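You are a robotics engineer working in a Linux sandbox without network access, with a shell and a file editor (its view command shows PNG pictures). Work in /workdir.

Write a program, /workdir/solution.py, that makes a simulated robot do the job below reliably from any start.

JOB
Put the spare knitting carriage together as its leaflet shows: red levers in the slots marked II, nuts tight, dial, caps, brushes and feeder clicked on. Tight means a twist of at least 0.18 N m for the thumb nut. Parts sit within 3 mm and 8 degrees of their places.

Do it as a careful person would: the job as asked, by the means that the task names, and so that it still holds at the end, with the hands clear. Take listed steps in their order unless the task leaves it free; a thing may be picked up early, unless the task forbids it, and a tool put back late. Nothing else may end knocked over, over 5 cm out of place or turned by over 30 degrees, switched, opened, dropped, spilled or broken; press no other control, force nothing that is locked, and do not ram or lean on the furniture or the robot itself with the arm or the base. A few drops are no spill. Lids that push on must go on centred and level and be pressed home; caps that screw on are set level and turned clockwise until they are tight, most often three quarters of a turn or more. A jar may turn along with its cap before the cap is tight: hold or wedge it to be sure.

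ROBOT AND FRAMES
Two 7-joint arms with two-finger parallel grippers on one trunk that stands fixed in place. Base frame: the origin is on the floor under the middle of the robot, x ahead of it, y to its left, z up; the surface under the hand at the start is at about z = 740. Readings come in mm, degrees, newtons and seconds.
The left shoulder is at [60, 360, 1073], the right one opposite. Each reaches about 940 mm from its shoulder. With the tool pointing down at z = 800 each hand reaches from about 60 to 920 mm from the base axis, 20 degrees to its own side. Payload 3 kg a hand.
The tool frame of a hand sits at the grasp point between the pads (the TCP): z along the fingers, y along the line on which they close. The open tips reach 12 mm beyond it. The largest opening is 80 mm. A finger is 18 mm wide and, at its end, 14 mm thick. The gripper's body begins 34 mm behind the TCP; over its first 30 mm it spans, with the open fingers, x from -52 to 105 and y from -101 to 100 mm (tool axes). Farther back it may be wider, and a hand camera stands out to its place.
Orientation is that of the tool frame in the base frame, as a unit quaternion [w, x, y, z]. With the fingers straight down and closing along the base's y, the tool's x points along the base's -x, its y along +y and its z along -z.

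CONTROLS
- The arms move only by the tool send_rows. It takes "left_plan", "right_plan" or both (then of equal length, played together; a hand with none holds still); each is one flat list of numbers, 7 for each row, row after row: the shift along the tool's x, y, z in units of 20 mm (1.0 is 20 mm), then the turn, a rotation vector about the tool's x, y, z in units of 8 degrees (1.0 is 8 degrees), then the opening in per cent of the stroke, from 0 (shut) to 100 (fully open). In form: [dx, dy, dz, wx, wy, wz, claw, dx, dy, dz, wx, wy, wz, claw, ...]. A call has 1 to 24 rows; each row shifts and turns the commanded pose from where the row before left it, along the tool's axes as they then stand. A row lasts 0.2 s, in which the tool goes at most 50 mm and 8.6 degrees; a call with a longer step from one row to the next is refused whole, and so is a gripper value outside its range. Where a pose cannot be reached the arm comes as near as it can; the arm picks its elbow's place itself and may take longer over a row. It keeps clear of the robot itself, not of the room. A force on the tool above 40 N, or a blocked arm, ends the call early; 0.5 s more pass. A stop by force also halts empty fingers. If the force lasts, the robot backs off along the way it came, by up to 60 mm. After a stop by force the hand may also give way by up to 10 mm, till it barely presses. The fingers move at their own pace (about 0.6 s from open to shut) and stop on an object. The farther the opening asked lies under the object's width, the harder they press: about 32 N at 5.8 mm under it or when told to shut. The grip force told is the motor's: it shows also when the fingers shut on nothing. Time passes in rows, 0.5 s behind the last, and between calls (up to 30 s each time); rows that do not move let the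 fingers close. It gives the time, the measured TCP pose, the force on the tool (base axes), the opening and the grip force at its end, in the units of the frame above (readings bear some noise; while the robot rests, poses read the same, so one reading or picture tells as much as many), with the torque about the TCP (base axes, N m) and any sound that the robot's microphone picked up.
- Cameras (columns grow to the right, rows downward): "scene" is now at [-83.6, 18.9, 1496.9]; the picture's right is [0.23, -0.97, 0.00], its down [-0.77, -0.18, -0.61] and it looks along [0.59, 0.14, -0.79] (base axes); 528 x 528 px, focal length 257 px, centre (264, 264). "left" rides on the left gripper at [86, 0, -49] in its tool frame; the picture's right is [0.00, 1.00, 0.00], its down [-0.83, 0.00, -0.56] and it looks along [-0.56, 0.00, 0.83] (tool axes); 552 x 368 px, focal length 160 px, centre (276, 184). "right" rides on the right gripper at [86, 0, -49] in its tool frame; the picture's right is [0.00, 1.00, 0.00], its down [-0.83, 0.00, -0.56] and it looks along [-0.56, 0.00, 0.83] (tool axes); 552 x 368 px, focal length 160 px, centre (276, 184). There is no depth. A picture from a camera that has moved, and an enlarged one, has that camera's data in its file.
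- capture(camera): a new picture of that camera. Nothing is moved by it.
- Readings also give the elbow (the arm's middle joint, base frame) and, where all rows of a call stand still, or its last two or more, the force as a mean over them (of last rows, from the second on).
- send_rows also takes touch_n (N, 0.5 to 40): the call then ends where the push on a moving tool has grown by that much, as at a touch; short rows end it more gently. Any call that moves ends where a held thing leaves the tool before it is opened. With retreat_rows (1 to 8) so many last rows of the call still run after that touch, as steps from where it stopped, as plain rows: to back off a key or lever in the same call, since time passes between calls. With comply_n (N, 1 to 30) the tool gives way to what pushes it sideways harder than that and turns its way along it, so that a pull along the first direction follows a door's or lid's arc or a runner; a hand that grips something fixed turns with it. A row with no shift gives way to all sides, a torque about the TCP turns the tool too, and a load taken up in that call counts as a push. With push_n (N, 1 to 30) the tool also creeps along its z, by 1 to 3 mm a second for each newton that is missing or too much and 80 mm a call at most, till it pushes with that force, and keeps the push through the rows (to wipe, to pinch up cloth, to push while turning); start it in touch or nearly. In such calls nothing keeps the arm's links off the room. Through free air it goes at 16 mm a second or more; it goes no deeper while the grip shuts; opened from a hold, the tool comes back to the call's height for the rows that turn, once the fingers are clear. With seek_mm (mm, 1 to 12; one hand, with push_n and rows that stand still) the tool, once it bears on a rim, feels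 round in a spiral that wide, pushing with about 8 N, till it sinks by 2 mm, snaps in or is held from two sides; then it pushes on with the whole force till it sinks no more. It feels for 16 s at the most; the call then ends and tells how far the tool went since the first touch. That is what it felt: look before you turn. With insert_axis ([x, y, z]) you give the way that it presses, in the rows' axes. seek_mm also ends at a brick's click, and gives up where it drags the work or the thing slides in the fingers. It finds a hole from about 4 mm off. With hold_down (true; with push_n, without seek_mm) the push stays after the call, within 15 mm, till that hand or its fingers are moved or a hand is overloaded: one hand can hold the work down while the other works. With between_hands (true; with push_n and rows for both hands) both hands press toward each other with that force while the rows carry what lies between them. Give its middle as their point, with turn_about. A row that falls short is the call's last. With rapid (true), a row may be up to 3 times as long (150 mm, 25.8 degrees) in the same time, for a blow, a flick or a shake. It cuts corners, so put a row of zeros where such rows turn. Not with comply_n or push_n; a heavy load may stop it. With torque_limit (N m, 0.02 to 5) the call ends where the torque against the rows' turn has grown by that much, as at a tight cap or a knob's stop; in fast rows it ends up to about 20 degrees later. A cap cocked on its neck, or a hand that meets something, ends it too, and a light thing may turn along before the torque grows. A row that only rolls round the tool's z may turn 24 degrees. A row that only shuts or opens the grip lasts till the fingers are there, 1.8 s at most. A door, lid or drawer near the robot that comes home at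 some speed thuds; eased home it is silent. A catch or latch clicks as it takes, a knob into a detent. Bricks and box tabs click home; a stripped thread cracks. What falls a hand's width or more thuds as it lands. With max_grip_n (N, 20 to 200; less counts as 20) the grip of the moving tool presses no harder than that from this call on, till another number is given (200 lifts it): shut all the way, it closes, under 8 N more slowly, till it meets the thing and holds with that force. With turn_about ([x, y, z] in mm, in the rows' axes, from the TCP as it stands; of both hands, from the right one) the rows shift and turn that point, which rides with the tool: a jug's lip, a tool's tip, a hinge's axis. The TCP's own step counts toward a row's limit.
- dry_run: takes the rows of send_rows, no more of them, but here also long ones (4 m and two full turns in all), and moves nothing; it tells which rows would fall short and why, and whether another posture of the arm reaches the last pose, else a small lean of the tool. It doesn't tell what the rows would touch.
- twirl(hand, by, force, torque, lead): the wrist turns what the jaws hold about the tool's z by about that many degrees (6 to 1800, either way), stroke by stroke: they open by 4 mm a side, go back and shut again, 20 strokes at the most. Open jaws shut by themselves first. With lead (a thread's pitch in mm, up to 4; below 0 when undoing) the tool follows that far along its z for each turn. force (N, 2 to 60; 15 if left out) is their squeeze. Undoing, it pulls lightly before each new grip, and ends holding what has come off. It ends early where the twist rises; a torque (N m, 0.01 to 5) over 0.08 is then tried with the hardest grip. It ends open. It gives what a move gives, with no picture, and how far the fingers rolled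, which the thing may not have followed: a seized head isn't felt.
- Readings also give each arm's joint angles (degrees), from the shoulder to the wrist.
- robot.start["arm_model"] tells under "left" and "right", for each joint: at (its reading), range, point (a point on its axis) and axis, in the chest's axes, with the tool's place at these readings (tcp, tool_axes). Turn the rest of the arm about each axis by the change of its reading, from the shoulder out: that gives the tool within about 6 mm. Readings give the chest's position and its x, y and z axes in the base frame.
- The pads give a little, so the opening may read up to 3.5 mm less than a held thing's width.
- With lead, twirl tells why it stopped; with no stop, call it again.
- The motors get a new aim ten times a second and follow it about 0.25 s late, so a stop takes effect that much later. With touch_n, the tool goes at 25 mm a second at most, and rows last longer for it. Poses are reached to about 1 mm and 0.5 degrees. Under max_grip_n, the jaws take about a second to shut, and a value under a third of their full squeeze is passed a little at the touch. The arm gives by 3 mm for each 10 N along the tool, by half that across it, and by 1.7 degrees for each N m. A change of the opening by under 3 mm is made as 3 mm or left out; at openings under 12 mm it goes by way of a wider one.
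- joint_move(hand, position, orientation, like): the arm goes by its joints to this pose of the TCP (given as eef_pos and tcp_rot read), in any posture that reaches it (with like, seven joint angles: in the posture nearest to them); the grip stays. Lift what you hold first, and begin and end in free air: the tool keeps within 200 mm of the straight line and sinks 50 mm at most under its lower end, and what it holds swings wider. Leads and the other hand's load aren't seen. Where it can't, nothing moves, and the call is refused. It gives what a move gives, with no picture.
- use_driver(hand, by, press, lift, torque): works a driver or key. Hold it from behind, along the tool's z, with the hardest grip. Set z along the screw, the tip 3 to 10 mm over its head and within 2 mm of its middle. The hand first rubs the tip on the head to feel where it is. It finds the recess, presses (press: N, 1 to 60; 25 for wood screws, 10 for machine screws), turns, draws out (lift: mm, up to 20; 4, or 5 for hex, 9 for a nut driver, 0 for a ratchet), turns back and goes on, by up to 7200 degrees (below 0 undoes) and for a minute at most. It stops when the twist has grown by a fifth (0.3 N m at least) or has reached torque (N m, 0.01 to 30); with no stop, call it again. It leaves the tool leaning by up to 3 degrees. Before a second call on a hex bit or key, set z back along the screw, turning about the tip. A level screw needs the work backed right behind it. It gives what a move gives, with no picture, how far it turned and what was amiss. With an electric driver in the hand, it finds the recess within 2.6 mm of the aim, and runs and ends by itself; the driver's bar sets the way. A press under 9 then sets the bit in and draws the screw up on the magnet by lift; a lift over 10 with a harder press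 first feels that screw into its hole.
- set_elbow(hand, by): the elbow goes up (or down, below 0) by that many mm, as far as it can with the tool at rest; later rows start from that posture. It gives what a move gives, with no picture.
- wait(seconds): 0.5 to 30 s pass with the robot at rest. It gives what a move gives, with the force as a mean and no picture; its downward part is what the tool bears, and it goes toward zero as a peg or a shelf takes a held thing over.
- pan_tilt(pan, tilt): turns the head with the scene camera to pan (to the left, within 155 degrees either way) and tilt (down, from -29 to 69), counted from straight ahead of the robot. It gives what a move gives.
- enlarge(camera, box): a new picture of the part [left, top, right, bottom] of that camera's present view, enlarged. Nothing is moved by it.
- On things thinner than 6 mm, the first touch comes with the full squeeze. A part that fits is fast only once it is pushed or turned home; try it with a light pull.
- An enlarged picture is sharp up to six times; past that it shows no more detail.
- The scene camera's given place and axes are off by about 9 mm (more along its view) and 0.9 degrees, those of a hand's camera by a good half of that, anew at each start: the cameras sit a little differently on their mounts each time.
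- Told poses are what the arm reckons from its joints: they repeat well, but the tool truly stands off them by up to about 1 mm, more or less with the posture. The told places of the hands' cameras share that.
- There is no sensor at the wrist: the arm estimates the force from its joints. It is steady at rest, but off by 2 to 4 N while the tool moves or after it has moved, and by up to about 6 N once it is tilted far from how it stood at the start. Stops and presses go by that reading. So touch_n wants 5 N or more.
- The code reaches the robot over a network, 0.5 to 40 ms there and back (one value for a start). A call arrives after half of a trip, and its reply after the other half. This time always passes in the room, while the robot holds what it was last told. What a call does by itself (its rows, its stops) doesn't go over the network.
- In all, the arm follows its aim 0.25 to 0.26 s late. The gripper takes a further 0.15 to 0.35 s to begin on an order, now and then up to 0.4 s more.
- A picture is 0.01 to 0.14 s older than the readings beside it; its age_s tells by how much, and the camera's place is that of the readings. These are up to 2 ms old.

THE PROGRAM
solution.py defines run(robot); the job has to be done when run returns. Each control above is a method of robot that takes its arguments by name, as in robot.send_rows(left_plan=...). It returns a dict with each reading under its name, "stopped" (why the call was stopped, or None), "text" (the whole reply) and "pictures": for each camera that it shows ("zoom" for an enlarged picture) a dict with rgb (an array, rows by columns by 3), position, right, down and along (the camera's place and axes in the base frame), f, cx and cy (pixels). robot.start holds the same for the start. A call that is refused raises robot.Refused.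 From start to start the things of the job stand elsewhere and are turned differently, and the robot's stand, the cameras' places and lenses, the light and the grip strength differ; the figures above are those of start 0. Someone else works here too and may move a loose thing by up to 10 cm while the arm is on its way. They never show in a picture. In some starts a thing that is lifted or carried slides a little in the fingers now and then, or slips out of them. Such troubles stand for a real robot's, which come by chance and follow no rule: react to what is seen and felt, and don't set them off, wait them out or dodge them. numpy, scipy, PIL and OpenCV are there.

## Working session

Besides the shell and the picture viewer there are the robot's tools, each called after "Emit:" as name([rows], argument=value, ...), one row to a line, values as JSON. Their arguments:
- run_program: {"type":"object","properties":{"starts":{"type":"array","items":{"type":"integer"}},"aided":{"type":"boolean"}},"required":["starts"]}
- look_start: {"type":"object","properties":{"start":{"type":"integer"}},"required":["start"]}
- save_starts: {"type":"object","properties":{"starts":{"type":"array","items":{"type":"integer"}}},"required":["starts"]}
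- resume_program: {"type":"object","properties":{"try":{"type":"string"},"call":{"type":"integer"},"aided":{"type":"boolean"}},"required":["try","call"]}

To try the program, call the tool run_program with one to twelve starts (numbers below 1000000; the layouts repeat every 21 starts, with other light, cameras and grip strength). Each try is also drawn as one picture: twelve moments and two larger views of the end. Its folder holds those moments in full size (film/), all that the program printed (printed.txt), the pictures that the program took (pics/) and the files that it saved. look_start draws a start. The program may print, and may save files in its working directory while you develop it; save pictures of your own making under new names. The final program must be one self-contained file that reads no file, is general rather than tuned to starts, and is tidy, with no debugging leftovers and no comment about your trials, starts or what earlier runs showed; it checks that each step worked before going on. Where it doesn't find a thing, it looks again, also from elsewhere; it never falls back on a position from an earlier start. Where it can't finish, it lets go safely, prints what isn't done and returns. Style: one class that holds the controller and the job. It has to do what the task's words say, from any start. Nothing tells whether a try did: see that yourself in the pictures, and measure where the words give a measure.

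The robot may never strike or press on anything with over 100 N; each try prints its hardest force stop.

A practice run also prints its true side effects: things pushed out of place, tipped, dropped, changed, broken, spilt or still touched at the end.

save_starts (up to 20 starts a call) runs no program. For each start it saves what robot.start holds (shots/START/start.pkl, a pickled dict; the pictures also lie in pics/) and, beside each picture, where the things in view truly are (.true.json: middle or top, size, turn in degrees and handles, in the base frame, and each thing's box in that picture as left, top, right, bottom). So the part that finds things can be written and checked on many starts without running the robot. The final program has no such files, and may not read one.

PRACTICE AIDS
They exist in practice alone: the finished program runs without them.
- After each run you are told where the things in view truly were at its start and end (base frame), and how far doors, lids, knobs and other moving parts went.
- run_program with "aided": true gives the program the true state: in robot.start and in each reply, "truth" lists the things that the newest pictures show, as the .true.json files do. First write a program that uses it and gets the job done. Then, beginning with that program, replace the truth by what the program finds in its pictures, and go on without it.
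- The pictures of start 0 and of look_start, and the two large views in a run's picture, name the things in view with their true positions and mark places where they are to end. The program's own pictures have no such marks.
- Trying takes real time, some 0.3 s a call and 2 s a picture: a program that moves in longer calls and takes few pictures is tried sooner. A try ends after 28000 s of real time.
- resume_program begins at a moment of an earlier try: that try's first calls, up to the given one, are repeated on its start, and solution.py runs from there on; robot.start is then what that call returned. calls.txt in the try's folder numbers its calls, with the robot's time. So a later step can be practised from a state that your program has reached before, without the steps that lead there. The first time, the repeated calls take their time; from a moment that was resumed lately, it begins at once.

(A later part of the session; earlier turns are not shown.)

```bash
cd /workdir; sed -n 1,280p src/d_job.py
```

```text
# ---------------------------------------------------------------- the controller and the job

MAP_CORNER, MAP_SIZE = np.array([0.0, -900.0]), (1300, 1900)
PARKED = {'left': (590, 560, 1100), 'right': (590, -520, 1100)}
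# Pairs of places from which the left and the right hand look over the table.
OVERVIEWS = [((390, 400, 1170), (390, -230, 1170)), ((540, 520, 1130), (540, -400, 1130)),
             ((430, 250, 1130), (480, -110, 1130))]
PATIENCE = 40       # how many moves and searches may go by without another part being fitted


class Trouble(Exception):
    """A step did not go as it should."""


class Unreachable(Trouble):
    """The arm has no way to a pose, and has not set out."""


class Dropped(Exception):
    """The fingers have lost what they held."""


def cost_of(plan):
    return plan['cost'] if plan else np.inf


def without(things, thing):
    return [other for other in things if other is not thing]


class Job:
    def __init__(self, robot):
        self.robot = robot
        self.now = robot.start
        self.claw = {hand: 80.0 for hand in HANDS}
        self.aim = {hand: self.tcp(hand) for hand in HANDS}
        self.lens = {hand: make_view(robot.start['pictures'][hand], hand) for hand in HANDS}
        self.told_mount = {hand: inv(self.tcp(hand)) @ self.lens[hand]['told'] for hand in HANDS}
        self.mount = {hand: np.eye(4) for hand in HANDS}      # how each camera truly sits, against its told pose
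        self.pictures_taken = {hand: 1 for hand in HANDS}
        self.wood = {hand: None for hand in HANDS}
        self.table = 740.0
        self.base = self.leaflet = None
        self.steps = leaflet_steps(SLOTS[0])
        self.loose, self.fitted = [], []
        self.carrying = None        # the plan whose thing is in the fingers
        self.shunned = []           # hands and poses that have led to trouble
        self.heard = ''

    # ------------------------------------------------------------ moving

    def tcp(self, hand):
        w, x, y, z = self.now[hand + '_tcp_rot']
        return pose(self.now[hand + '_eef_pos'], Rotation.from_quat([x, y, z, w]).as_rotvec(degrees=True))

    def width(self, hand):
        return self.now[hand + '_gripper_width']

    def rows(self, hand, path, pace, turn=8.0):
        """Rows that take the tool through the poses, at most pace mm and turn degrees in each."""
        rows, at = [], self.aim[hand]
        for goal in path:
            start, count = at, int(max(distance(at, goal) / pace, angle_between(at, goal) / turn)) + 1
            for k in range(1, count + 1):
                after = between(start, goal, k / count)
                change, at = inv(at) @ after, after
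                rows.append([*change[:3, 3] / 20, *turn_of(change) / 8, self.claw[hand] / 0.8])
        return rows

    def still(self, hand, count):
        return [[0, 0, 0, 0, 0, 0, self.claw[hand] / 0.8]] * count

    def send(self, hand, rows, **options):
        """Plays the rows and tells why they were stopped, if they were."""
        for k in range(0, len(rows), 24):
            self.now = self.robot.send_rows(**{hand + '_plan': np.ravel(rows[k:k + 24]).tolist()}, **options)
            self.heard += self.now.get('heard') or ''
            for row in np.array(rows[k:k + 24]):
                self.aim[hand] = self.aim[hand] @ pose(20 * row[:3], 8 * row[3:6])
            stopped = self.now['stopped']
            if not stopped and not options and distance(self.aim[hand], self.tcp(hand)) > 8:
                stopped = 'the arm fell short'
            if stopped or 'push_n' in options:
                self.aim[hand] = self.tcp(hand)
            if self.carrying and self.carrying['hand'] == hand:
                if 'left the tool' in (stopped or '') or self.width(hand) < 2:
                    raise Dropped(f"the {self.carrying['thing']['kind']} slipped out of the fingers")
            if stopped:
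                return stopped
        return None

    def move(self, hand, path, pace=40.0, **options):
        return self.send(hand, self.rows(hand, path, pace) + self.still(hand, 1), **options)

    def rise(self, hand, by):
        """Takes the hand straight up, slowly at first."""
        self.move(hand, [lifted(self.aim[hand], 8)], 4)
        self.move(hand, [lifted(self.aim[hand], by - 8)], 20)

    def set_claw(self, hand, opening):
        self.claw[hand] = float(np.clip(opening, 0, 80))
        self.send(hand, self.still(hand, 3))

    def heights(self, things):
        """Height maps of the table with these things on it: with a small and with a generous margin round them."""
        solids = solids_of(things) + moved(BASE_BULK, self.base)['solids'] + moved(LEAFLET_BULK, self.leaflet)['solids']
        grid = np.full(MAP_SIZE, self.table, np.float32)
        for corners in sorted((solid['corners'] for solid in solids), key=lambda c: c[:, 2].max()):
            outline = cv2.convexHull(np.round((corners[:, :2] - MAP_CORNER)[:, ::-1]).astype(np.int32))
            cv2.fillConvexPoly(grid, outline, float(corners[:, 2].max()))
        return [cv2.dilate(grid, cv2.getStructuringElement(cv2.MORPH_ELLIPSE, (size, size))) for size in (3, 15)]

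    def surroundings(self, thing=None):
        return self.heights(without(self.loose + self.fitted, thing))

    def over_base(self, thing):
        x, y, _ = apply(inv(self.base), middle_of(thing))
        return bool(abs(x) < 110 and abs(y) < 145)

    @staticmethod
    def height_at(grid, points):
        return grid[tuple(np.clip(np.round(points[:, :2] - MAP_CORNER).astype(int), 0, np.subtract(MAP_SIZE, 1)).T)]

    def headroom(self, grid, T, cloud):
        """How far the points, given in the frame T, could sink before one meets something."""
        points = apply(T, cloud)
        return float((points[:, 2] - self.height_at(grid, points)).min())

    def fits(self, hand, T, opening, grids, room=1.0):
        """What speaks against having the hand at T, as a cost; infinite if it cannot be there."""
        (reach, bend, roll), cloud = arm_posture(hand, T), hand_cloud(round(opening))
        if T[2, 2] > -0.5 or not 1.5 < reach < 497 or bend < -20:
            return np.inf
        if any(self.headroom(grids[0], T, points) < room for points in (cloud[::20], cloud)):
            return np.inf
        roll, upright_roll = abs(roll), abs(wrist_roll(hand, T)[0])
        roll = max(min(roll, upright_roll), roll - min(0.3 * reach, 20))
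        if roll > 156 or self.headroom(grids[1], T, wrist_cloud(hand, T)) < 5:
            return np.inf
        cramped = self.headroom(grids[1], T, cloud) < room
        tried = sum(max(0, 30 - angle_between(T, other)) for who, other in self.shunned
                    if who == hand and distance(T, other) < 40)
        strained = 0.3 * max(0, 25 - reach) + 0.1 * max(0, roll - 130, -bend) + max(0, upright_roll - 156)
        return 8 * cramped + tried + strained + 0.02 * roll

    @contextlib.contextmanager
    def trying(self, hand, T):
        """If what follows runs into trouble, poses like this one cost more from then on."""
        try:
            yield
        except Trouble:
            self.shunned.append((hand, T))
            raise

    def route(self, hand, goal, grids, cloud, bend):
        """Poses from here to the goal, bent toward the robot, each as high as the things below require."""
        start = self.aim[hand]
        (roll0, lean0), (roll1, lean1) = wrist_roll(hand, start), wrist_roll(hand, goal)
        count = int(max(distance(start, goal) + 2 * bend, 3 * abs(roll1 - roll0),
                        3 * np.linalg.norm(lean1 - lean0)) / 10) + 2
        path, needed = [], []
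        for share in np.linspace(0, 1, count):
            position = start[:3, 3] + share * (goal[:3, 3] - start[:3, 3]) - (bend * np.sin(np.pi * share), 0, 0)
            yaw = middle_yaw(hand, position) + roll0 + share * (roll1 - roll0)
            T = pose(position, lean0 + share * (lean1 - lean0)) @ flat(0, 0, 0, yaw) @ DOWN
            for _ in range(2):
                short = min(15, spare_reach(hand, start), spare_reach(hand, goal)) - spare_reach(hand, T)
                T[:2, 3] -= max(short, 0) * unit((position - shoulder(hand))[:2])
            points = np.concatenate([cloud, wrist_cloud(hand, T)])
            room = self.headroom(grids[1], T, points)
            if room < -150:
                room = self.headroom(grids[0], T, points)
            path.append(T)
            needed.append(T[2, 3] + max(0, 10 - room))
        apart = np.abs(np.subtract.outer(np.arange(count), np.arange(count)))
        needed = (np.array(needed) - 8.0 * np.maximum(apart - 1, 0)).max(1)
        needed = np.minimum(np.maximum.accumulate(needed), np.maximum.accumulate(needed[::-1])[::-1])
        return [lifted(T, z - T[2, 3]) for T, z in zip(path, needed)] + [goal]

    def in_reach(self, hand, path):
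        rows = self.rows(hand, path[:-1:len(path) // 22 + 1] + path[-1:], 4000, 360)
        reply = self.robot.dry_run(**{hand + '_plan': np.ravel(rows).tolist()})
        if 'fall short' in reply['text']:  #DEV
            note('dry', reply['text'][:200])  #DEV
        return 'fall short' not in reply['text']

    def travel(self, hand, goal):
        """Goes to a pose in free air, over whatever is in the way."""
        load = self.carrying['thing'] if self.carrying and self.carrying['hand'] == hand else None
        cloud = hand_cloud(round(max(self.width(hand), self.claw[hand])))
        grids = self.surroundings(load)
        if load:
            part = KINDS[load['kind']]
            shadow = apply(self.tcp(hand) @ load['held'], part['cloud'])
            shadow[:, 2] = shadow[:, 2].min() - part['sag']
            cloud = np.concatenate([cloud, apply(load['held'], part['cloud']), apply(inv(self.tcp(hand)), shadow)])
        (x0, y0), _, (x1, y1), _ = apply(self.base, REST_ZONE)[:, :2].astype(int) - MAP_CORNER.astype(int)
        grids[1][x0:x1, y0:y1] = np.maximum(grids[1][x0:x1, y0:y1], self.table + REST_HEIGHT)
        routes = [self.route(hand, goal, grids, cloud, bend) for bend in (0, 60, 130, 220)]
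        tops = [max(T[2, 3] for T in path) for path in routes]
        order = sorted(range(len(routes)), key=lambda k: tops[k] + 0.6 * len(routes[k]))
        path = next((routes[k] for k in order if tops[k] < self.table + 480 and self.in_reach(hand, routes[k])), None)
        if not path:
            raise Unreachable(f'the {hand} hand has no way to {goal[:3, 3].round()}')
        inject(self, hand, path, load)  #DEV
        stopped = self.move(hand, path[:-2:2 if load else 4] + path[-2:], 25 if load else 48)
        if not stopped and distance(self.tcp(hand), goal) > 3:
            note('off by', self.tcp(hand)[:3, 3] - goal[:3, 3], self.now[hand + '_joint angles'])  #DEV
            self.aim[hand] = self.tcp(hand)
            stopped = self.move(hand, [goal], 10)
        if stopped or distance(self.tcp(hand), goal) > 6:
            note('joints', self.tcp(hand)[:3, 3], goal[:3, 3], self.now[hand + '_joint angles'])  #DEV
            raise Trouble(f'the {hand} hand did not arrive ({stopped})')
        self.aim[hand] = between(self.aim[hand], self.tcp(hand), 0.3)

    def park(self, hand):
        if distance(self.tcp(hand), hand_pose(PARKED[hand], 0)) > 30:
            self.travel(hand, hand_pose(PARKED[hand], 0))

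    def use(self, hand):
        """Takes the other hand out of this one's way, and untwists this arm if its elbow has wandered."""
        self.park(HANDS[hand == 'left'])
        if abs(self.now[hand + '_joint angles'][2]) > 50:
            self.park(hand)
            note('twisted', self.now[hand + '_joint angles'])  #DEV
            with contextlib.suppress(self.robot.Refused):
                self.now = self.robot.joint_move(hand=hand, position=list(PARKED[hand]), orientation=[0, 0, 1, 0],
                                                 like=[-18, 5, 0, 110, 0, 65, -18])
                self.aim[hand] = self.tcp(hand)

    # ------------------------------------------------------------ looking

    def camera(self, view):
        return view['told'] @ self.mount[view['hand']] @ view['turn']

    def photograph(self, hand, points, margin=0.0, screens=()):
        """A picture by this hand's camera, enlarged to the points (base frame) and a margin round them.

        The gripper hides part of the view, and so may the things that are given as screens.
        """
        lens, eye = self.lens[hand], self.told_mount[hand] @ self.mount[hand]
        to_camera = inv(self.tcp(hand) @ eye)
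        seen = apply(to_camera, points)
        uv, pad = project(lens, seen), margin * lens['f'] / np.maximum(seen[:, 2:], 30)
        full = np.array(lens['rgb'].shape[1::-1])
        low, high = np.clip((uv - pad).min(0), 0, full), np.clip((uv + pad).max(0), 0, full)
        half = full / 2 * np.clip(((high - low) / full).max(), 1 / 6, 1)
        middle = np.clip((low + high) / 2, half, full - half)
        box = np.round([*middle - half, *middle + half]).astype(int).tolist()
        view = make_view(self.robot.enlarge(camera=hand, box=box)['pictures']['zoom'], hand, self.wood[hand])
        view['screens'] = (moved(hand_shape(round(self.width(hand))), inv(eye))['solids']
                           + solids_of([dict(thing, pose=to_camera @ thing['pose']) for thing in screens]))
        if self.pictures_taken[hand] < 12:
            self.pictures_taken[hand] += 1
            self.told_mount[hand] = between(self.told_mount[hand], inv(self.tcp(hand)) @ view['told'],
                                            1 / self.pictures_taken[hand])
        view['tcp'] = view['told'] @ inv(self.told_mount[hand])
        self.aim[hand] = between(self.aim[hand], view['tcp'], 0.5)
        return view

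    def score(self, views, name, T, shifts=np.zeros((1, 3)), step=2):
        """How well the pictures show such a part at T, moved by each of the shifts."""
        part = KINDS[name]
        return sum(score_shifts(view, self.camera(view), part['shape'], T, shifts, step,
                                colour_mask(view, part['colour'])) for view in views) / len(views)

    def best_of(self, views, name, poses, shifts, step):
        """The poses, each at the best of the shifts, as (score, pose) and best first."""
        table = [self.score(views, name, T, shifts, step) for T in poses]
        return sorted(((scores.max(), pose(shifts[scores.argmax()]) @ T) for scores, T in zip(table, poses)),
                      key=lambda option: -option[0])

    def refine(self, views, shape, T, sigma, reaches, count=250):
        """A shape's pose, fitted to the pictures from a guess, and the share of its edges that they confirm."""
        cameras = [inv(self.camera(view)) for view in views]
        change, shares = fit_edges(views, shape, lambda x: [C @ nudged(T, x) for C in cameras], sigma, reaches, count)
        return nudged(T, change), float(np.mean(shares))
```

```bash
cd /workdir; sed -n 281,560p src/d_job.py
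```

```text
    # ------------------------------------------------------------ the first look round

    def overview(self, hand):
        """The table below and ahead of a hand that is held high, as one picture from above."""
        x, y = self.tcp(hand)[:2, 3]
        views = [self.photograph(hand, ring(rect(*xs, *ys), self.table))
                 for xs in ((x - 130, x + 210), (x + 160, 1000)) for ys in ((y - 360, y + 30), (y - 30, y + 360))]
        if self.wood[hand] is None:
            self.wood[hand] = views[0]['wood'] = wood_of([view['rgb'] for view in views])
        return seen_from_above(views, ((round(x) - 150, 1060), (round(y) - 420, round(y) + 420)), self.table)

    def find_base(self):
        """Places the carriage base roughly, and gives the overviews in which it was found."""
        level = self.table + BASE_HEIGHT
        places = np.concatenate([grid_within(330, 4) + (650, 150, level + z) for z in (-14, 0, 14)])
        for viewpoints in OVERVIEWS:
            for hand, viewpoint in zip(HANDS, viewpoints):
                self.move(hand, [hand_pose(viewpoint, 0, -7)], 48)
            views = [self.overview(hand) for hand in HANDS]
            found = [(score, T, view) for view in views for score, T in search_shape(
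                view, self.camera(view), BASE, None, places, 4, [flat(0, 0, 0, yaw) for yaw in range(-12, 13, 3)])]
            note('base scores', [f[0] for f in found])  #DEV
            score, T, view = max(found, key=lambda f: f[0], default=(0, None, None))
            if score > 0.55:
                T = self.refine([view], BASE, T, (4, 4, 5, 0.05, 0.05, 2), (4, 2.5, 1.5))[0]
                self.base = flat(*T[:2, 3], level, yaw_of(T))
                return views
        raise Trouble('the carriage base was not found')

    def find_leaflet(self, views):
        """Places the leaflet, which stands behind the base."""
        shifts, found = grid_within(100, 3), []
        for yaw in range(-10, 11):
            T = self.base @ flat(170, 0, -BASE_HEIGHT, yaw)
            scores = sum(score_shifts(view, self.camera(view), LEAFLET_FOOT, T, shifts, 8, colour_mask(view, 'pale'))
                         for view in views)
            found.append((scores.max(), pose(shifts[scores.argmax()]) @ T))
        T = max(found, key=lambda f: f[0])[1]
        self.leaflet = self.refine(views, LEAFLET_FOOT, T, (4, 4, 0.1, 0.02, 0.02, 1), (5, 3, 2))[0]

    def views_of_base(self, hand):
        """Yields pictures of the base from several sides, each with the base's pose in the camera's frame."""
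        self.use(hand)
        grids, corners = self.surroundings(), apply(self.base, ring(rect(-94, 84, -126, 126), 0))
        facing, side = middle_yaw(hand, self.base[:3, 3]) - WRIST_MIDDLE[hand], np.sign(WRIST_MIDDLE[hand])
        places = np.concatenate([grid_within(36, 2) + (0, 0, z) for z in range(-28, 29, 7)]) + self.base[:3, 3]
        for yaw, pitch in ((-60, 10), (0, -15), (0, 15), (70, 0), (130, 15), (30, 0), (-30, -10), (100, 25)):
            attitude = hand_pose((0, 0, 0), facing + side * yaw, pitch)
            eye = attitude @ self.told_mount[hand]
            T = pose(self.base[:3, 3] - 210 * unit(eye[:3, 2] + (0, 0, -0.7)) - eye[:3, 3]) @ attitude
            T[:2, 3] -= max(0, 25 - spare_reach(hand, T)) * 1.1 * unit((T[:3, 3] - shoulder(hand))[:2])
            if self.fits(hand, T, 80, grids, 15) == np.inf or T[2, 3] < self.table + 110:
                continue
            with contextlib.suppress(Unreachable):
                self.travel(hand, T)
                view = self.photograph(hand, corners, 10)
                for _, T in search_shape(view, self.camera(view), BASE, None, places, 2,
                                         [flat(0, 0, 0, yaw_of(self.base) + turn) for turn in (-1.5, 0, 1.5)]):
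                    T, share = self.refine([view], BASE, T, (4, 4, 6, 1, 1, 1.5), (3, 3, 2, 1.2, 0.8), 500)
                    note('base view', hand, share, (T - self.base)[:3, 3])  #DEV
                    if share > 0.6:
                        yield view, inv(self.camera(view)) @ T

    def calibrate(self, hand):
        """Learns how a hand's camera sits on its mount, from views of the base; the left hand also places the base."""
        sightings = list(itertools.islice(self.views_of_base(hand), 5))
        if len(sightings) < 2:
            raise Trouble(f'the {hand} camera did not get a good view of the base')
        views, poses = zip(*sightings)
        level = flat(*self.base[:2, 3], self.table + BASE_HEIGHT, yaw_of(self.base))

        def poses_of(x):
            return [inv(view['told'] @ pose(x[:3], x[3:6])) @ nudged(level, x[6:]) for view in views]

        placed = (15, 15, 0.5, 0.05, 0.05, 2) if hand == 'left' else (0.8, 0.8, 0.5, 0.05, 0.05, 0.2)
        x, _ = fit_edges(views, BASE, poses_of, (6, 6, 9, 1, 1, 1, *placed), (1, 1, 0.8, 0.6), 500, poses)
        self.mount[hand] = pose(x[:3], x[3:6])
        if hand == 'left':
            self.base = nudged(level, x[6:])
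            self.table = self.base[2, 3] - BASE_HEIGHT
        return views

    def slot_marked_two(self, views):
        """Which slot is marked II: the one with more red at its outer end."""
        def red(slot):
            x, y = np.meshgrid(slot + np.arange(-6, 6.1, 0.4), np.r_[-122:-114, 115:123])
            points, total = apply(self.base, np.stack([x, y, 0 * x], -1)), 0
            for view in views:
                log = np.log(pixels_at(view['rgb'], project(view, apply(inv(self.camera(view)), points))) + 8)
                tint = log[..., 0] - log[..., 1]
                total += (tint - tint.min(1, keepdims=True)).mean()
            note('red', slot, total / len(views))  #DEV
            return total

        return max(SLOTS, key=red)

    def on_the_table(self, view, places):
        """Those of the places that are this kit's, and that neither the leaflet nor the base hides from the camera."""
        bulk = moved(LEAFLET, self.leaflet)['solids'] + moved(BOARD, self.base)['solids']
        return places[~hidden(places + (0, 0, 15), self.camera(view)[:3, 3], bulk, 1)
                      & (places[:, 0] < self.base[0, 3] + WALL) & (places[:, 1] < self.base[1, 3] + OTHER_KIT)]

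    def candidates(self, view, name, most, fallen=False):
        """Where an overview seems to show such a part, as (score, thing) and best first."""
        part, found = KINDS[name], []
        step = 3 if part['size'] < 100 else 5
        places = self.on_the_table(view, grid_within(560, step) + (620, view['told'][1, 3], self.table))
        for _, T in search_shape(view, self.camera(view), part['shape'], part['colour'], places, step,
                                 attitudes(name, fallen), most):
            lean = 3.0 if name == 'sinker plate' else 0.1
            T = self.refine([view], part['shape'], T, (4, 4, 0.5 + lean, lean, lean, 8), (step + 1, 2, 1.2), 120)[0]
            sunk = max(0, self.table - apply(T, part['cloud'])[:, 2].min())
            found.append((self.score([view], name, T)[0], dict(kind=name, pose=lifted(T, sunk))))
        return sorted(found, key=lambda f: -f[0])

    def take_stock(self, views):
        """Lists the loose parts that the overviews show."""
        wanted = collections.Counter(step['kind'] for step in self.steps)
        found = [f for view in views for name in wanted for f in self.candidates(view, name, wanted[name] + 1)]
        for score, thing in sorted(found, key=lambda f: -f[0]):
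            if wanted[thing['kind']] and score > 0.35 and not any(overlap(thing, other) for other in self.loose):
                wanted[thing['kind']] -= 1
                self.loose.append(thing)
        for name in wanted.elements():
            with contextlib.suppress(Trouble):
                self.find(name)

    def survey(self):
        views = self.find_base()
        self.find_leaflet(views)
        self.steps = leaflet_steps(self.slot_marked_two(self.calibrate('left')))
        self.calibrate('right')
        self.find_leaflet(views)
        self.take_stock(views)

    # ------------------------------------------------------------ looking for a part that is astray

    def look_over(self, point, turn):
        """Takes the nearer hand to where its camera has a point on the table in view, and gives that hand."""
        hand = min(HANDS, key=lambda hand: np.linalg.norm(point - shoulder(hand)))
        facing = middle_yaw(hand, point) - WRIST_MIDDLE[hand] + turn
        T, grids = hand_pose((*point[:2], self.table + 180), facing) @ pose((5, 0, 0)), self.surroundings()
        for _ in range(40):
            if spare_reach(hand, T) > 15 and self.fits(hand, T, 80, grids, 15) < 8:
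                break
            T[:2, 3] += (10 if spare_reach(hand, T) > 400 else -10) * unit((T[:3, 3] - shoulder(hand))[:2])
        self.use(hand)
        self.claw[hand] = 80
        self.travel(hand, T)
        return hand

    def leads(self, hand, thing):
        """A few places round the one known last where a wide picture may show the thing."""
        name, part, centre = thing['kind'], KINDS[thing['kind']], middle_of(thing)
        view = self.photograph(hand, ring(circle(135 + part['size'] / 2, *centre[:2], 12), self.table))
        ground = cv2.morphologyEx(self.heights([t for t in without(self.fitted, thing) if t['kind'] == 'cover'])[0],
                                  cv2.MORPH_OPEN, np.ones((21, 21)))
        places = grid_within(135, 4) + centre
        places[:, 2] = self.height_at(ground, places)
        places = self.on_the_table(view, places[places[:, 2] < self.table + 65])
        found = [dict(kind=name, pose=T, views=[]) for _, T in search_shape(
            view, self.camera(view), part['shape'], part['colour'], places, 4, attitudes(name, True), 8)]
        return [lead for lead in found if not self.accounted_for(lead, thing)][:4]

    def accounted_for(self, lead, thing):
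        """Whether a lead in the search for a thing only shows another part, whose place is known."""
        return any(np.linalg.norm((middle_of(lead) - middle_of(other)) * (1, 1, 0.8)) < 9
                   for other in without(self.loose + self.fitted, thing) if KINDS[other['kind']]['size'] < 100
                   and not other.get('astray') and (other['kind'] == thing['kind'] or 'step' in other))

    def shows_bore(self, views, T):
        """Above zero if the pictures show a bore in the underside of a part at T, below zero if they show none."""
        def brightness(view, radius):
            points = apply(inv(self.camera(view)) @ T, ring(circle(radius), 0))
            return np.median(np.log(pixels_at(view['rgb'], project(view, points[None])).mean(2) + 8))

        return sum(max(0, unit(T[:3, 3] - self.camera(view)[:3, 3]) @ T[:3, 2])
                   * (brightness(view, 6.2) - brightness(view, 2) - 0.2) for view in views)

    def work_out(self, lead, thorough):
        """Finds how the part lies at a lead's place, from the close pictures of it, and notes how well that fits."""
        name, views, part = lead['kind'], lead['views'], KINDS[lead['kind']]
        line = np.arange(-2, 3)
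        poses = [pose(middle_of(lead) - apply(T, part['middle'])) @ T for T in attitudes(name, True, thorough)]
        starts, lead['score'] = [], 0
        for _, T in self.best_of(views, name, poses, lattice(*[4 * line] * 2, 5 * line * (len(views) > 1)), 5):
            first_upright = tilt_of(T) < 1 and all(tilt_of(other) > 1 for other in starts)
            if first_upright or len(starts) < 1 + 3 * thorough and all(angle_between(T, other) > 30 for other in starts):
                starts.append(T)
        for T in starts + [lead['pose']]:
            for angle, step in ((16, 3), (16, 3), (8, 2), (8, 2), (4, 1)):
                turns = angle * min(1, 70 / part['size']) * np.concatenate([np.zeros((1, 3)), np.eye(3), -np.eye(3)])
                poses = [turned_about(apply(T, part['middle']), turn) @ T for turn in turns]
                T = self.best_of(views, name, poses, lattice(*[step * line] * 3), step)[0][1]
            T, share = self.refine(views, part['shape'], T, (3, 3, 3, 8, 8, 8), (2.5, 1.5, 1, 0.7))
            sunk = max(0, self.table - 1.5 - apply(T, part['cloud'])[:, 2].min())
            score = (share + self.score(views, name, T)[0]) / 2 + 0.06 * (tilt_of(T) < 45) - 0.05 * sunk
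            if thorough:  #DEV
                note('  start', score, 'share', share, 'tilt', tilt_of(T), apply(T, part['middle']))  #DEV
            if score > lead['score']:
                lead['score'], lead['pose'] = score, T

    def locate(self, thing, turns):
        """Looks from several sides for a thing near where it was, however it lies. True if it was found."""
        def merit(lead):
            return lead['score'] + 0.2 * (lead['score'] > 0.8 and distance(lead['pose'], thing['pose']) < 4)

        leads = []
        for turn in turns:
            with contextlib.suppress(Unreachable):
                hand = self.look_over(middle_of(leads[0] if leads else thing), turn)
                leads = leads or self.leads(hand, thing)
                for lead in leads:
                    lead['views'].append(self.photograph(hand, cloud_of(lead), 18))
                    self.work_out(lead, False)
                leads = sorted((lead for lead in leads if not self.accounted_for(lead, thing)), key=merit, reverse=True)
                note('leads', thing['kind'], [(lead['score'], tilt_of(lead['pose']), *middle_of(lead)) for lead in leads])  #DEV
                leads = [lead for lead in leads[:2] if lead['score'] > max(leads[0]['score'] - 0.15, 0.45)]
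        for lead in leads:
            if lead['score'] < 0.8 or tilt_of(lead['pose']) > 6:
                self.work_out(lead, True)
        best = max((lead for lead in leads if not self.accounted_for(lead, thing)), key=merit, default=None)
        if not best or best['score'] < 0.66 or len(best['views']) < 2:
            return False
        T, part = best['pose'], KINDS[thing['kind']]
        either_way = T, T @ turned_about(part['middle'], (180, 0, 0))
        if part['ends'] == 'alike':
            T = min(either_way, key=lambda T: tilt_of(T) + 0.3 * angle_between(T, thing['pose']))
        elif part['ends'] == 'bored':
            note('bore', [(tilt_of(T), self.shows_bore(best['views'], T)) for T in either_way])  #DEV
            T = max(either_way, key=lambda T: self.shows_bore(best['views'], T) + 0.1 * (inv(T) @ thing['pose'])[2, 2])
        thing['pose'] = T
        gap = cloud_of(thing)[:, 2].min() - self.table
        if gap < 2:
            thing['pose'] = flat(*T[:2, 3], self.table, yaw_of(T)) if tilt_of(T) < 4 else lifted(T, -gap)
        self.refine(best['views'], KINDS[thing['kind']]['shape'], thing['pose'], [0.01] * 6, (0.7,))  #DEV
        note('LOCATED', thing['kind'], best['score'], 'tilt', tilt_of(T), 'yaw', yaw_of(T), middle_of(thing))  #DEV
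        self.loose = [other for other in self.loose
                      if other is thing or np.linalg.norm(middle_of(other) - middle_of(thing)) > 6]
        return True

    def search(self, thing):
        """Finds a loose thing that is not where it was, or else strikes it from the list."""
        if self.locate(thing, (0, 80, -80)) or self.locate(thing, (-110, -35, 45)):
            thing.update({'astray': False, 'located': True, 'in the way': self.over_base(thing)})
        else:
            note('LOST', thing['kind'], middle_of(thing))  #DEV
            self.loose = without(self.loose, thing)

    def find(self, name):
        """Looks over the whole table, from one place after another, for a part that is not on the list."""
        for hand, viewpoint in (pair for viewpoints in OVERVIEWS[::-1] for pair in zip(HANDS, viewpoints)):
            self.use(hand)
            self.travel(hand, hand_pose(viewpoint, 0, -7))
            new = [thing for score, thing in self.candidates(self.overview(hand), name, 6, True) if score > 0.4
                   and not any(overlap(thing, other) for other in self.loose + self.fitted)]
            for thing in new[:2]:
                if self.locate(thing, (0, 80, -80)):
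                    self.loose.append(thing)
                    return
        raise Trouble(f'a {name} was not found')
```

```bash
cd /workdir; sed -n 1,300p src/e_job.py
```

```text
    # ------------------------------------------------------------ planning

    def best_turn(self, hand, T, way, opening, grids):
        """The cost of the best way to have this hold on a part at T, and T turned to suit it."""
        turned = [T @ flat(0, 0, 0, yaw) for yaw in range(0, 360, way['spin'])]
        return min(((self.fits(hand, T @ way['hold'], opening, grids), T) for T in turned), key=lambda pair: pair[0])

    def closes_freely(self, T, way, grids):
        """Whether the fingers of a hand at T have nothing between them but the part that they are to hold."""
        return all(self.headroom(grids[0], T, hand_cloud(opening)) > -1
                   for opening in range(round(way['width']) + 3, round(way['opening']), 14))

    def pick_ups(self, thing, grids, fetching):
        """Yields the ways to pick a thing up, cheapest first."""
        ways, waiting = holds(thing['kind'], fetching) * (tilt_of(thing['pose']) < 70), []
        if fetching and tilt_of(thing['pose']) > 25:
            ways = sorted(ways + turning_holds(thing['kind'], tuple(thing['pose'][2, :3].round(2))), key=cost_of)
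        for way, hand in itertools.product(ways, HANDS):
            while waiting and waiting[0]['cost'] < way['cost']:
                yield waiting.pop(0)
            cost, T = self.best_turn(hand, thing['pose'], way, way['opening'], grids)
            if cost < np.inf and passes(thing['kind'], T, way) and self.closes_freely(T @ way['hold'], way, grids):
                waiting.append(dict(way, thing=thing, hand=hand, start=T, fetching=fetching, cost=way['cost'] + cost))
                waiting.sort(key=cost_of)
        yield from waiting

    def plan_fitting(self, thing, goal, grids):
        """The best way to take a thing straight to its place, if there is one."""
        best = None
        for way in self.pick_ups(thing, grids, False):
            if way['cost'] > cost_of(best):
                break
            cost, T = self.best_turn(way['hand'], goal, way, way['width'] + RELEASE, grids)
            cost += way['cost'] + 2 * (way['hand'] == 'right')
            if cost < cost_of(best):
                best = dict(way, goal=T, cost=cost)
        return best

    def free_spots(self, thing, grid):
        """Places near the robot with room for a thing, best first. The rest of the sinker plate is left alone."""
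        room = cv2.distanceTransform(np.uint8(grid <= self.table + 1), cv2.DIST_L2, 3)
        size, spots = KINDS[thing['kind']]['size'], []
        for spot in itertools.product(range(320, 720, 25), range(-330, 760, 25)):
            x, y = spot - self.base[:2, 3]
            free = min(room[tuple((spot - MAP_CORNER).astype(int))], OTHER_KIT - y,
                       max(-240 - x, x + 90, 70 - y), spot[0] - 270, spot[1] + 400) - size / 2
            way = np.linalg.norm(spot - middle_of(thing)[:2])
            if free > 8 and way > 40:
                spots.append((way + 0.7 * np.hypot(x, y) - 3 * min(free, 60), spot))
        return [np.array(spot) for _, spot in sorted(spots)]

    def lies_handy(self, thing, goal, grids):
        """Whether a thing can be fitted with ease or, if it has fallen over, be turned nearer upright."""
        due = turnings_due(thing['kind'], thing['pose'])
        if not due:
            return cost_of(self.plan_fitting(thing, goal, grids)) < 25
        way = next(self.pick_ups(thing, grids, True), None)
        return bool(way) and turnings_due(thing['kind'], way['rest']) < due

    def settings_down(self, way, grids, goal=None):
        """Yields the way with free spots to end at; if the thing has a goal, only those where it lies handy."""
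        thing, yaw = way['thing'], yaw_of(way['start'] @ inv(way['release']))
        release, rest = (grounded(thing['kind'], way[key]) for key in ('release', 'rest'))
        righted = tilt_of(way['start']) > 25 > tilt_of(rest)
        for spot in self.free_spots(thing, grids[1])[:30]:
            for turn in (0, 35, -35, 80, -80, 130, -130, 180):
                ground = flat(*spot, self.table, yaw + turn)
                cost = self.fits(way['hand'], ground @ release @ way['hold'], way['opening'], grids, 0.5)
                if cost < 3 + 4 * (tilt_of(way['start']) > 25) and (goal is None or righted or self.lies_handy(
                        dict(thing, pose=ground @ rest @ way['drift']), goal, grids)):
                    yield dict(way, goal=ground @ release, fetching=True)
                    break

    def plan_move(self, thing, goal, grids):
        """The best way to fit a thing, or else to bring it to a free spot. Without a goal, only the latter."""
        direct = None if goal is None else self.plan_fitting(thing, goal, grids)
        if cost_of(direct) < 24:
            return direct
        ways = list(itertools.islice(self.pick_ups(thing, grids, True), 8))
        for way, aim in [(way, goal) for way in ways[:4]] + [(way, None) for way in ways if not direct]:
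            for fetch in self.settings_down(way, grids, aim):
                return min(direct, dict(fetch, cost=fetch['cost'] + (16 if aim is goal else 46)), key=cost_of)
        return direct

    def plan_push(self, thing):
        """The best way to push a thing with the shut fingers: so that it tips nearer upright, or into the open."""
        name, cloud, up, best = thing['kind'], cloud_of(thing), thing['pose'][:3, 2], None
        before, after, due = self.surroundings(), self.surroundings(thing), turnings_due(name, thing['pose'])
        outward = unit(next(iter(self.free_spots(thing, after[1])), (0, 0)) - middle_of(thing)[:2])
        for turn, depth in itertools.product(range(0, 360, 15), (6, 12)):
            height = max(np.ptp(cloud[:, 2]) - depth, 2)
            frame = flat(0, 0, cloud[:, 2].min() + height, turn + np.degrees(np.arctan2(-up[1], -up[0])))
            way, points = frame[:3, 0], apply(inv(frame), cloud)
            met = points[points[:, 2] > -1]
            due_then = turnings_due(name, pushed(name, inv(frame) @ thing['pose'], height))
            blocked = self.headroom(after[0], np.eye(4), cloud) - self.headroom(after[0], pose(PUSH * way), cloud) > 4.5
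            if due_then < due and not blocked:
                effort = 50 + 30 * due_then + 4 * way @ up - 2 * way[:2] @ outward
            else:
                effort = 105 + 30 * due + 25 * blocked - 12 * way[:2] @ outward
            for hand, yaw, pitch in itertools.product(HANDS, (0, 90, 180, 270), (0, -18, 18)):
                start, end = (frame @ hand_pose((x - (15 if yaw % 180 else 9), met[:, 1].mean(), 0), yaw, pitch)
                              @ pose((0, 0, -12)) for x in (points[:, 0].min() - 4, met[:, 0].min() + PUSH))
                cost = effort + 30 * self.over_base(thing) + depth / 3 + abs(pitch) / 3
                if cost < cost_of(best):
                    cost += self.fits(hand, start, 0, before) + max(
                        self.fits(hand, T, 0, after) for T in (between(start, end, 0.5), end))
                if cost < cost_of(best):
                    best = dict(thing=thing, hand=hand, push=(start, end), cost=cost)
        return best

    def plan_with_neighbours(self, thing, goal, depth=2):
        """The next move toward getting a thing to its goal: its own, or that of a part which is in the way."""
        plan = self.plan_move(thing, goal, self.surroundings(thing))
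        alone = self.plan_move(thing, goal, self.heights(self.fitted)) if depth and cost_of(plan) > 30 else None
        if tilt_of(thing['pose']) > 60:
            plan = min(plan, self.plan_push(thing), key=cost_of)
        if cost_of(alone) + 15 < cost_of(plan):
            ends = [alone['start']] + [alone['goal']] * (not alone['fetching'])
            for other, T in itertools.product(without(self.loose, thing), ends):
                if distance(other['pose'], T) < 230 and self.fits(
                        alone['hand'], T @ alone['hold'], alone['opening'], self.heights([other])) == np.inf:
                    return self.plan_with_neighbours(other, None, depth - 1) or plan or self.plan_push(thing)
        return plan or self.plan_push(thing)

    def place_of(self, step):
        """Where a step's part belongs, in the robot's frame."""
        carrier = next((thing['pose'] for thing in self.fitted if thing['kind'] == step['on']), None)
        if carrier is None:
            carrier = next((self.place_of(other) for other in self.steps if other['kind'] == step['on']), self.base)
        return carrier @ step['place']

    def mark_the_rear(self):
        """Notes which parts are in the way or would be hard to get at once the carriage has grown."""
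        built = [dict(kind=step['kind'], pose=self.place_of(step)) for step in self.steps]
        for thing in self.loose:
            if distance(thing['pose'], self.base) < 260:
                turn = max(k for k, step in enumerate(self.steps) if step['kind'] == thing['kind'])
                now, later = (cost_of(next(self.pick_ups(thing, self.heights(things), True), None))
                              for things in ([], built[:turn]))
                thing['in the way'] = later > now + 12

    # ------------------------------------------------------------ picking up

    def sight(self, view, thing):
        """Looks for a thing near where it was, and notes its pose if it is there."""
        part, T, middle = KINDS[thing['kind']], thing['pose'], middle_of(thing)
        level = tilt_of(T) < 0.5 and thing['kind'] != 'sinker plate'
        turns = range(-42, 43, 6) if part['size'] < 100 else range(-8, 9, 2)
        if part['spin'] == ROUND and tilt_of(T) < 10:
            turns = (0,)
        for score, T in search_shape(view, self.camera(view), part['shape'], part['colour'],
                                     grid_within(14, 1.5) + middle, 1.5,
                                     [flat(0, 0, 0, yaw) @ pose(-middle) @ T for yaw in turns]):
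            lean = 0.1 if level else 3.0
            T, share = self.refine([view], part['shape'], T, (3, 3, 0.4 + lean * (part['size'] > 100), lean, lean, 6),
                                   (2.5, 1.5, 1, 0.6))
            note('sight', 'score', score, 'share', share, 'moved', T[:3, 3] - thing['pose'][:3, 3], 'tilt', tilt_of(T))  #DEV
            if share > 0.45 and score > 0.35:
                thing['pose'] = T
                return True
        return False

    def grasp(self, plan):
        """Closes the fingers on a thing and notes how it sits in them. False if the move has to be planned anew."""
        thing, hand, opening = plan['thing'], plan['hand'], plan['opening']
        thing['pose'] = plan['start']
        self.use(hand)
        self.claw[hand] = opening
        with self.trying(hand, thing['pose'] @ plan['hold']):
            self.travel(hand, lifted(thing['pose'] @ plan['hold'], 55))
            above = self.photograph(hand, cloud_of(thing), 16, without(self.loose + self.fitted, thing))
            doubted = thing.pop('unsighted', False)
            if not self.sight(above, thing) and not doubted:
                thing['astray'] = thing['unsighted'] = True
                return False
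            at, grids = thing['pose'] @ plan['hold'], self.surroundings(thing)
            at = lifted(at, np.clip(0.8 - self.headroom(grids[0], at, hand_cloud(round(opening))), 0, 2))
            if self.fits(hand, at, opening, grids, 0.3) == np.inf or not self.closes_freely(at, plan, grids):
                return False
            self.move(hand, [lifted(at, 36)], 15)
            stopped = (self.move(hand, [lifted(at, 28), lifted(at, 3)], 5, touch_n=9)
                       or self.move(hand, [at], 2, touch_n=9))
            if not stopped:
                self.set_claw(hand, 0)
                note('closed', self.width(hand), 'of', plan['width'], 'at', self.tcp(hand)[:3, 3] - at[:3, 3], 'F', self.now[hand + '_contact_force'], self.now[hand + '_grip_force'])  #DEV
            excess, allowed = self.width(hand) - plan['width'], 8 if plan['fetching'] else 3
            if stopped or not -min(4.5, plan['width'] / 2) < excess < (2.5 if self.over_base(thing) else allowed):
                note('bad grasp', stopped and brief(self.now), self.tcp(hand)[:3, 3] - at[:3, 3])  #DEV
                self.set_claw(hand, opening)
                self.rise(hand, 50)
                thing['astray'] = True
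                raise Trouble(f"the fingers did not close well on the {thing['kind']}")
        thing['held'] = inv(self.tcp(hand)) @ thing['pose'] @ plan['drift']
        plan.update(start=plan['start'] @ plan['drift'], goal=plan['goal'] @ plan['drift'])
        self.carrying = plan
        if not plan['fetching']:
            self.measure_hold(plan, above)
        return True

    def measure_hold(self, plan, above):
        """Works out how a thing sits in the fingers, from pictures of it before and after they closed."""
        thing = plan['thing']
        view = self.photograph(plan['hand'], cloud_of(thing), 5)
        tcp, before = view['tcp'], thing['pose']
        expected = inv(tcp) @ before
        expected = pose((0, -(expected @ plan['hold'])[1, 3], 0)) @ expected

        def held(x):
            return inv(tcp) @ pose(x[:3]) @ tcp @ slid(expected, x[3:])

        def poses_of(x):
            return [inv(self.camera(above)) @ pose(x[:3]) @ before, inv(self.camera(view)) @ tcp @ held(x)]

        x, shares = fit_edges([above, view], KINDS[thing['kind']]['shape'], poses_of,
                              (1, 1, 1, 0.5, 0.5, 0.2, 1, 1, 3), (2, 1.2, 0.8, 0.6))
        thing['held'] = held(x)
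        thing['clarity'], thing['looked'] = self.in_hand(view, thing['kind'], thing['held'])
        note('held', shares, 'vs plan', (thing['held'] @ plan['hold'])[:3, 3], turn_of(thing['held'] @ plan['hold']))  #DEV

    def in_hand(self, view, name, held):
        """How well one picture shows a held part near this pose in the tool's frame, and the pose that suits best."""
        eye = inv(self.camera(view)) @ view['tcp']
        x, shares = fit_edges([view], KINDS[name]['shape'], lambda x: [eye @ slid(held, x)],
                              (0.7, 0.3, 1, 1, 2.5, 1.5), (1.2, 0.8, 0.6, 0.5))
        return shares[0] + self.score([view], name, view['tcp'] @ slid(held, x), step=1)[0], slid(held, x)

    def check_hold(self, hand, thing):
        """Looks whether the thing has slid in the fingers, and notes how it sits in them now."""
        name, before = thing['kind'], thing['looked']
        thing['pose'] = self.tcp(hand) @ thing['held']
        view = self.photograph(hand, cloud_of(thing), 12)
        turns = np.arange(-15, 16, 3) * min(1, 90 / KINDS[name]['size'])
        poses, starts = [view['tcp'] @ slid(before, (0, 0, 0, 0, turn, 0)) for turn in turns], [before]
        for xs, zs in ((np.arange(-4, 5), np.arange(-5, 8)), (np.arange(-8, 9), np.arange(8, 21))):
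            shifts = lattice(xs, [0], zs) @ view['tcp'][:3, :3].T
            starts += [inv(view['tcp']) @ T for _, T in self.best_of([view], name, poses, shifts, 1)[:3]]
        options = [self.in_hand(view, name, T) for T in starts]

        def oddness(T):
            x, _, z = apply(T @ inv(before), (0, 0, 5)) - (0, 0, 5)
            return 0.015 * angle_between(T, before) + 0.04 * abs(x) + 0.01 * abs(z) + 0.08 * (T is not options[0][1])

        clarity, now = max(options, key=lambda option: option[0] - oddness(option[1]))
        slide = np.linalg.norm(apply(now, KINDS[name]['cloud']) - apply(before, KINDS[name]['cloud']), axis=1).max()
        note('slide', slide, (now @ inv(before) @ pose((0, 0, 5)))[:3, 3] - (0, 0, 5), turn_of(now @ inv(before)), 'scores', thing['clarity'], [s for s, _ in options], 'width', self.width(hand))  #DEV
        if clarity < thing['clarity'] - 0.5:
            raise Trouble(f'it is not clear how the {name} sits in the fingers')
        if slide > 1.2:
            thing['looked'], thing['held'] = now, now @ inv(before) @ thing['held']

    # ------------------------------------------------------------ putting down and fitting

    def let_go(self, opening):
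        """Opens the fingers round the held thing and takes them away from it."""
        (thing, hand), self.carrying = (self.carrying['thing'], self.carrying['hand']), None
        thing['pose'] = self.tcp(hand) @ thing['held']
        rows = self.rows(hand, [lifted(self.aim[hand], max(0, (self.tcp(hand) - self.aim[hand])[2, 3]))], 5)
        self.claw[hand] = min(80, max(opening, self.width(hand) + 6))
        self.send(hand, rows + self.still(hand, 4))
        if tilt_of(DOWN @ self.aim[hand]) > 25:
            self.move(hand, [self.aim[hand] @ pose((0, 0, -22))], 5)
        self.rise(hand, 55)

    def put_down(self, plan):
        """Sets the held thing down: at the plan's spot, or at another, or back where it was, or else where it is."""
        thing, hand = plan['thing'], plan['hand']
        others = self.settings_down(dict(plan, hold=inv(thing['held'])), self.surroundings(thing))
        goals = itertools.chain([plan['goal']] * plan['fetching'], (way['goal'] for way in itertools.islice(others, 2)))
        sag = KINDS[thing['kind']]['sag']
        for tried, goal in enumerate(itertools.chain(goals, [plan['start']])):
            seat = goal @ inv(thing['held'])
            if thing['kind'] != 'handle':       # a hand that leans sideways has tipped the thing a little
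                lean = np.degrees(np.arcsin(seat[2, 1])) * unit(np.cross(seat[:3, 1], (0, 0, 1)))
                seat = nudged(seat, (0, 0, 0, *-lean / 2))
            with contextlib.suppress(Trouble):
                self.travel(hand, lifted(seat, sag + 12))
                self.move(hand, [lifted(seat, sag + 4), lifted(seat, -0.8)], 2, touch_n=7)
                note('put down', self.tcp(hand)[:3, 3] - seat[:3, 3], self.now[hand + '_contact_force'], self.width(hand), brief(self.now))  #DEV
                if self.tcp(hand)[2, 3] < seat[2, 3] + (20 if tried else 9):
                    self.let_go(plan['opening'])
                    thing.update({'pose': goal, 'in the way': False, 'astray': tilt_of(plan['start']) > 25})
                    return
            self.shunned.append((hand, seat))
            self.rise(hand, 25)
        self.move(hand, [lifted(self.aim[hand], self.table + 12 - self.aim[hand][2, 3])], 4, touch_n=7)
        self.let_go(plan['opening'])
        thing['astray'] = True

    def check_carriage(self, hand, goal, load):
        """Looks where the carriage stands round a goal, corrects what is known of it, and gives the goal anew."""
        shape = join(moved(BASE, inv(goal) @ self.base),
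                     *[moved(KINDS[thing['kind']]['shape'], inv(goal) @ thing['pose']) for thing in self.fitted])
        around = apply(goal, ring(circle(45 + KINDS[load['kind']]['size'] / 3, sides=8), 0))
        view = self.photograph(hand, around, 0, [load])
        T, share = self.refine([view], shape, goal, (1.5, 1.5, 0.5, 0.05, 0.05, 0.3), (2.2, 1.4, 0.9, 0.7), 1200)
        note('carriage', T[:3, 3] - goal[:3, 3], wrap(yaw_of(T) - yaw_of(goal)), 'share', share)  #DEV
        if share < 0.5:
            return goal
```

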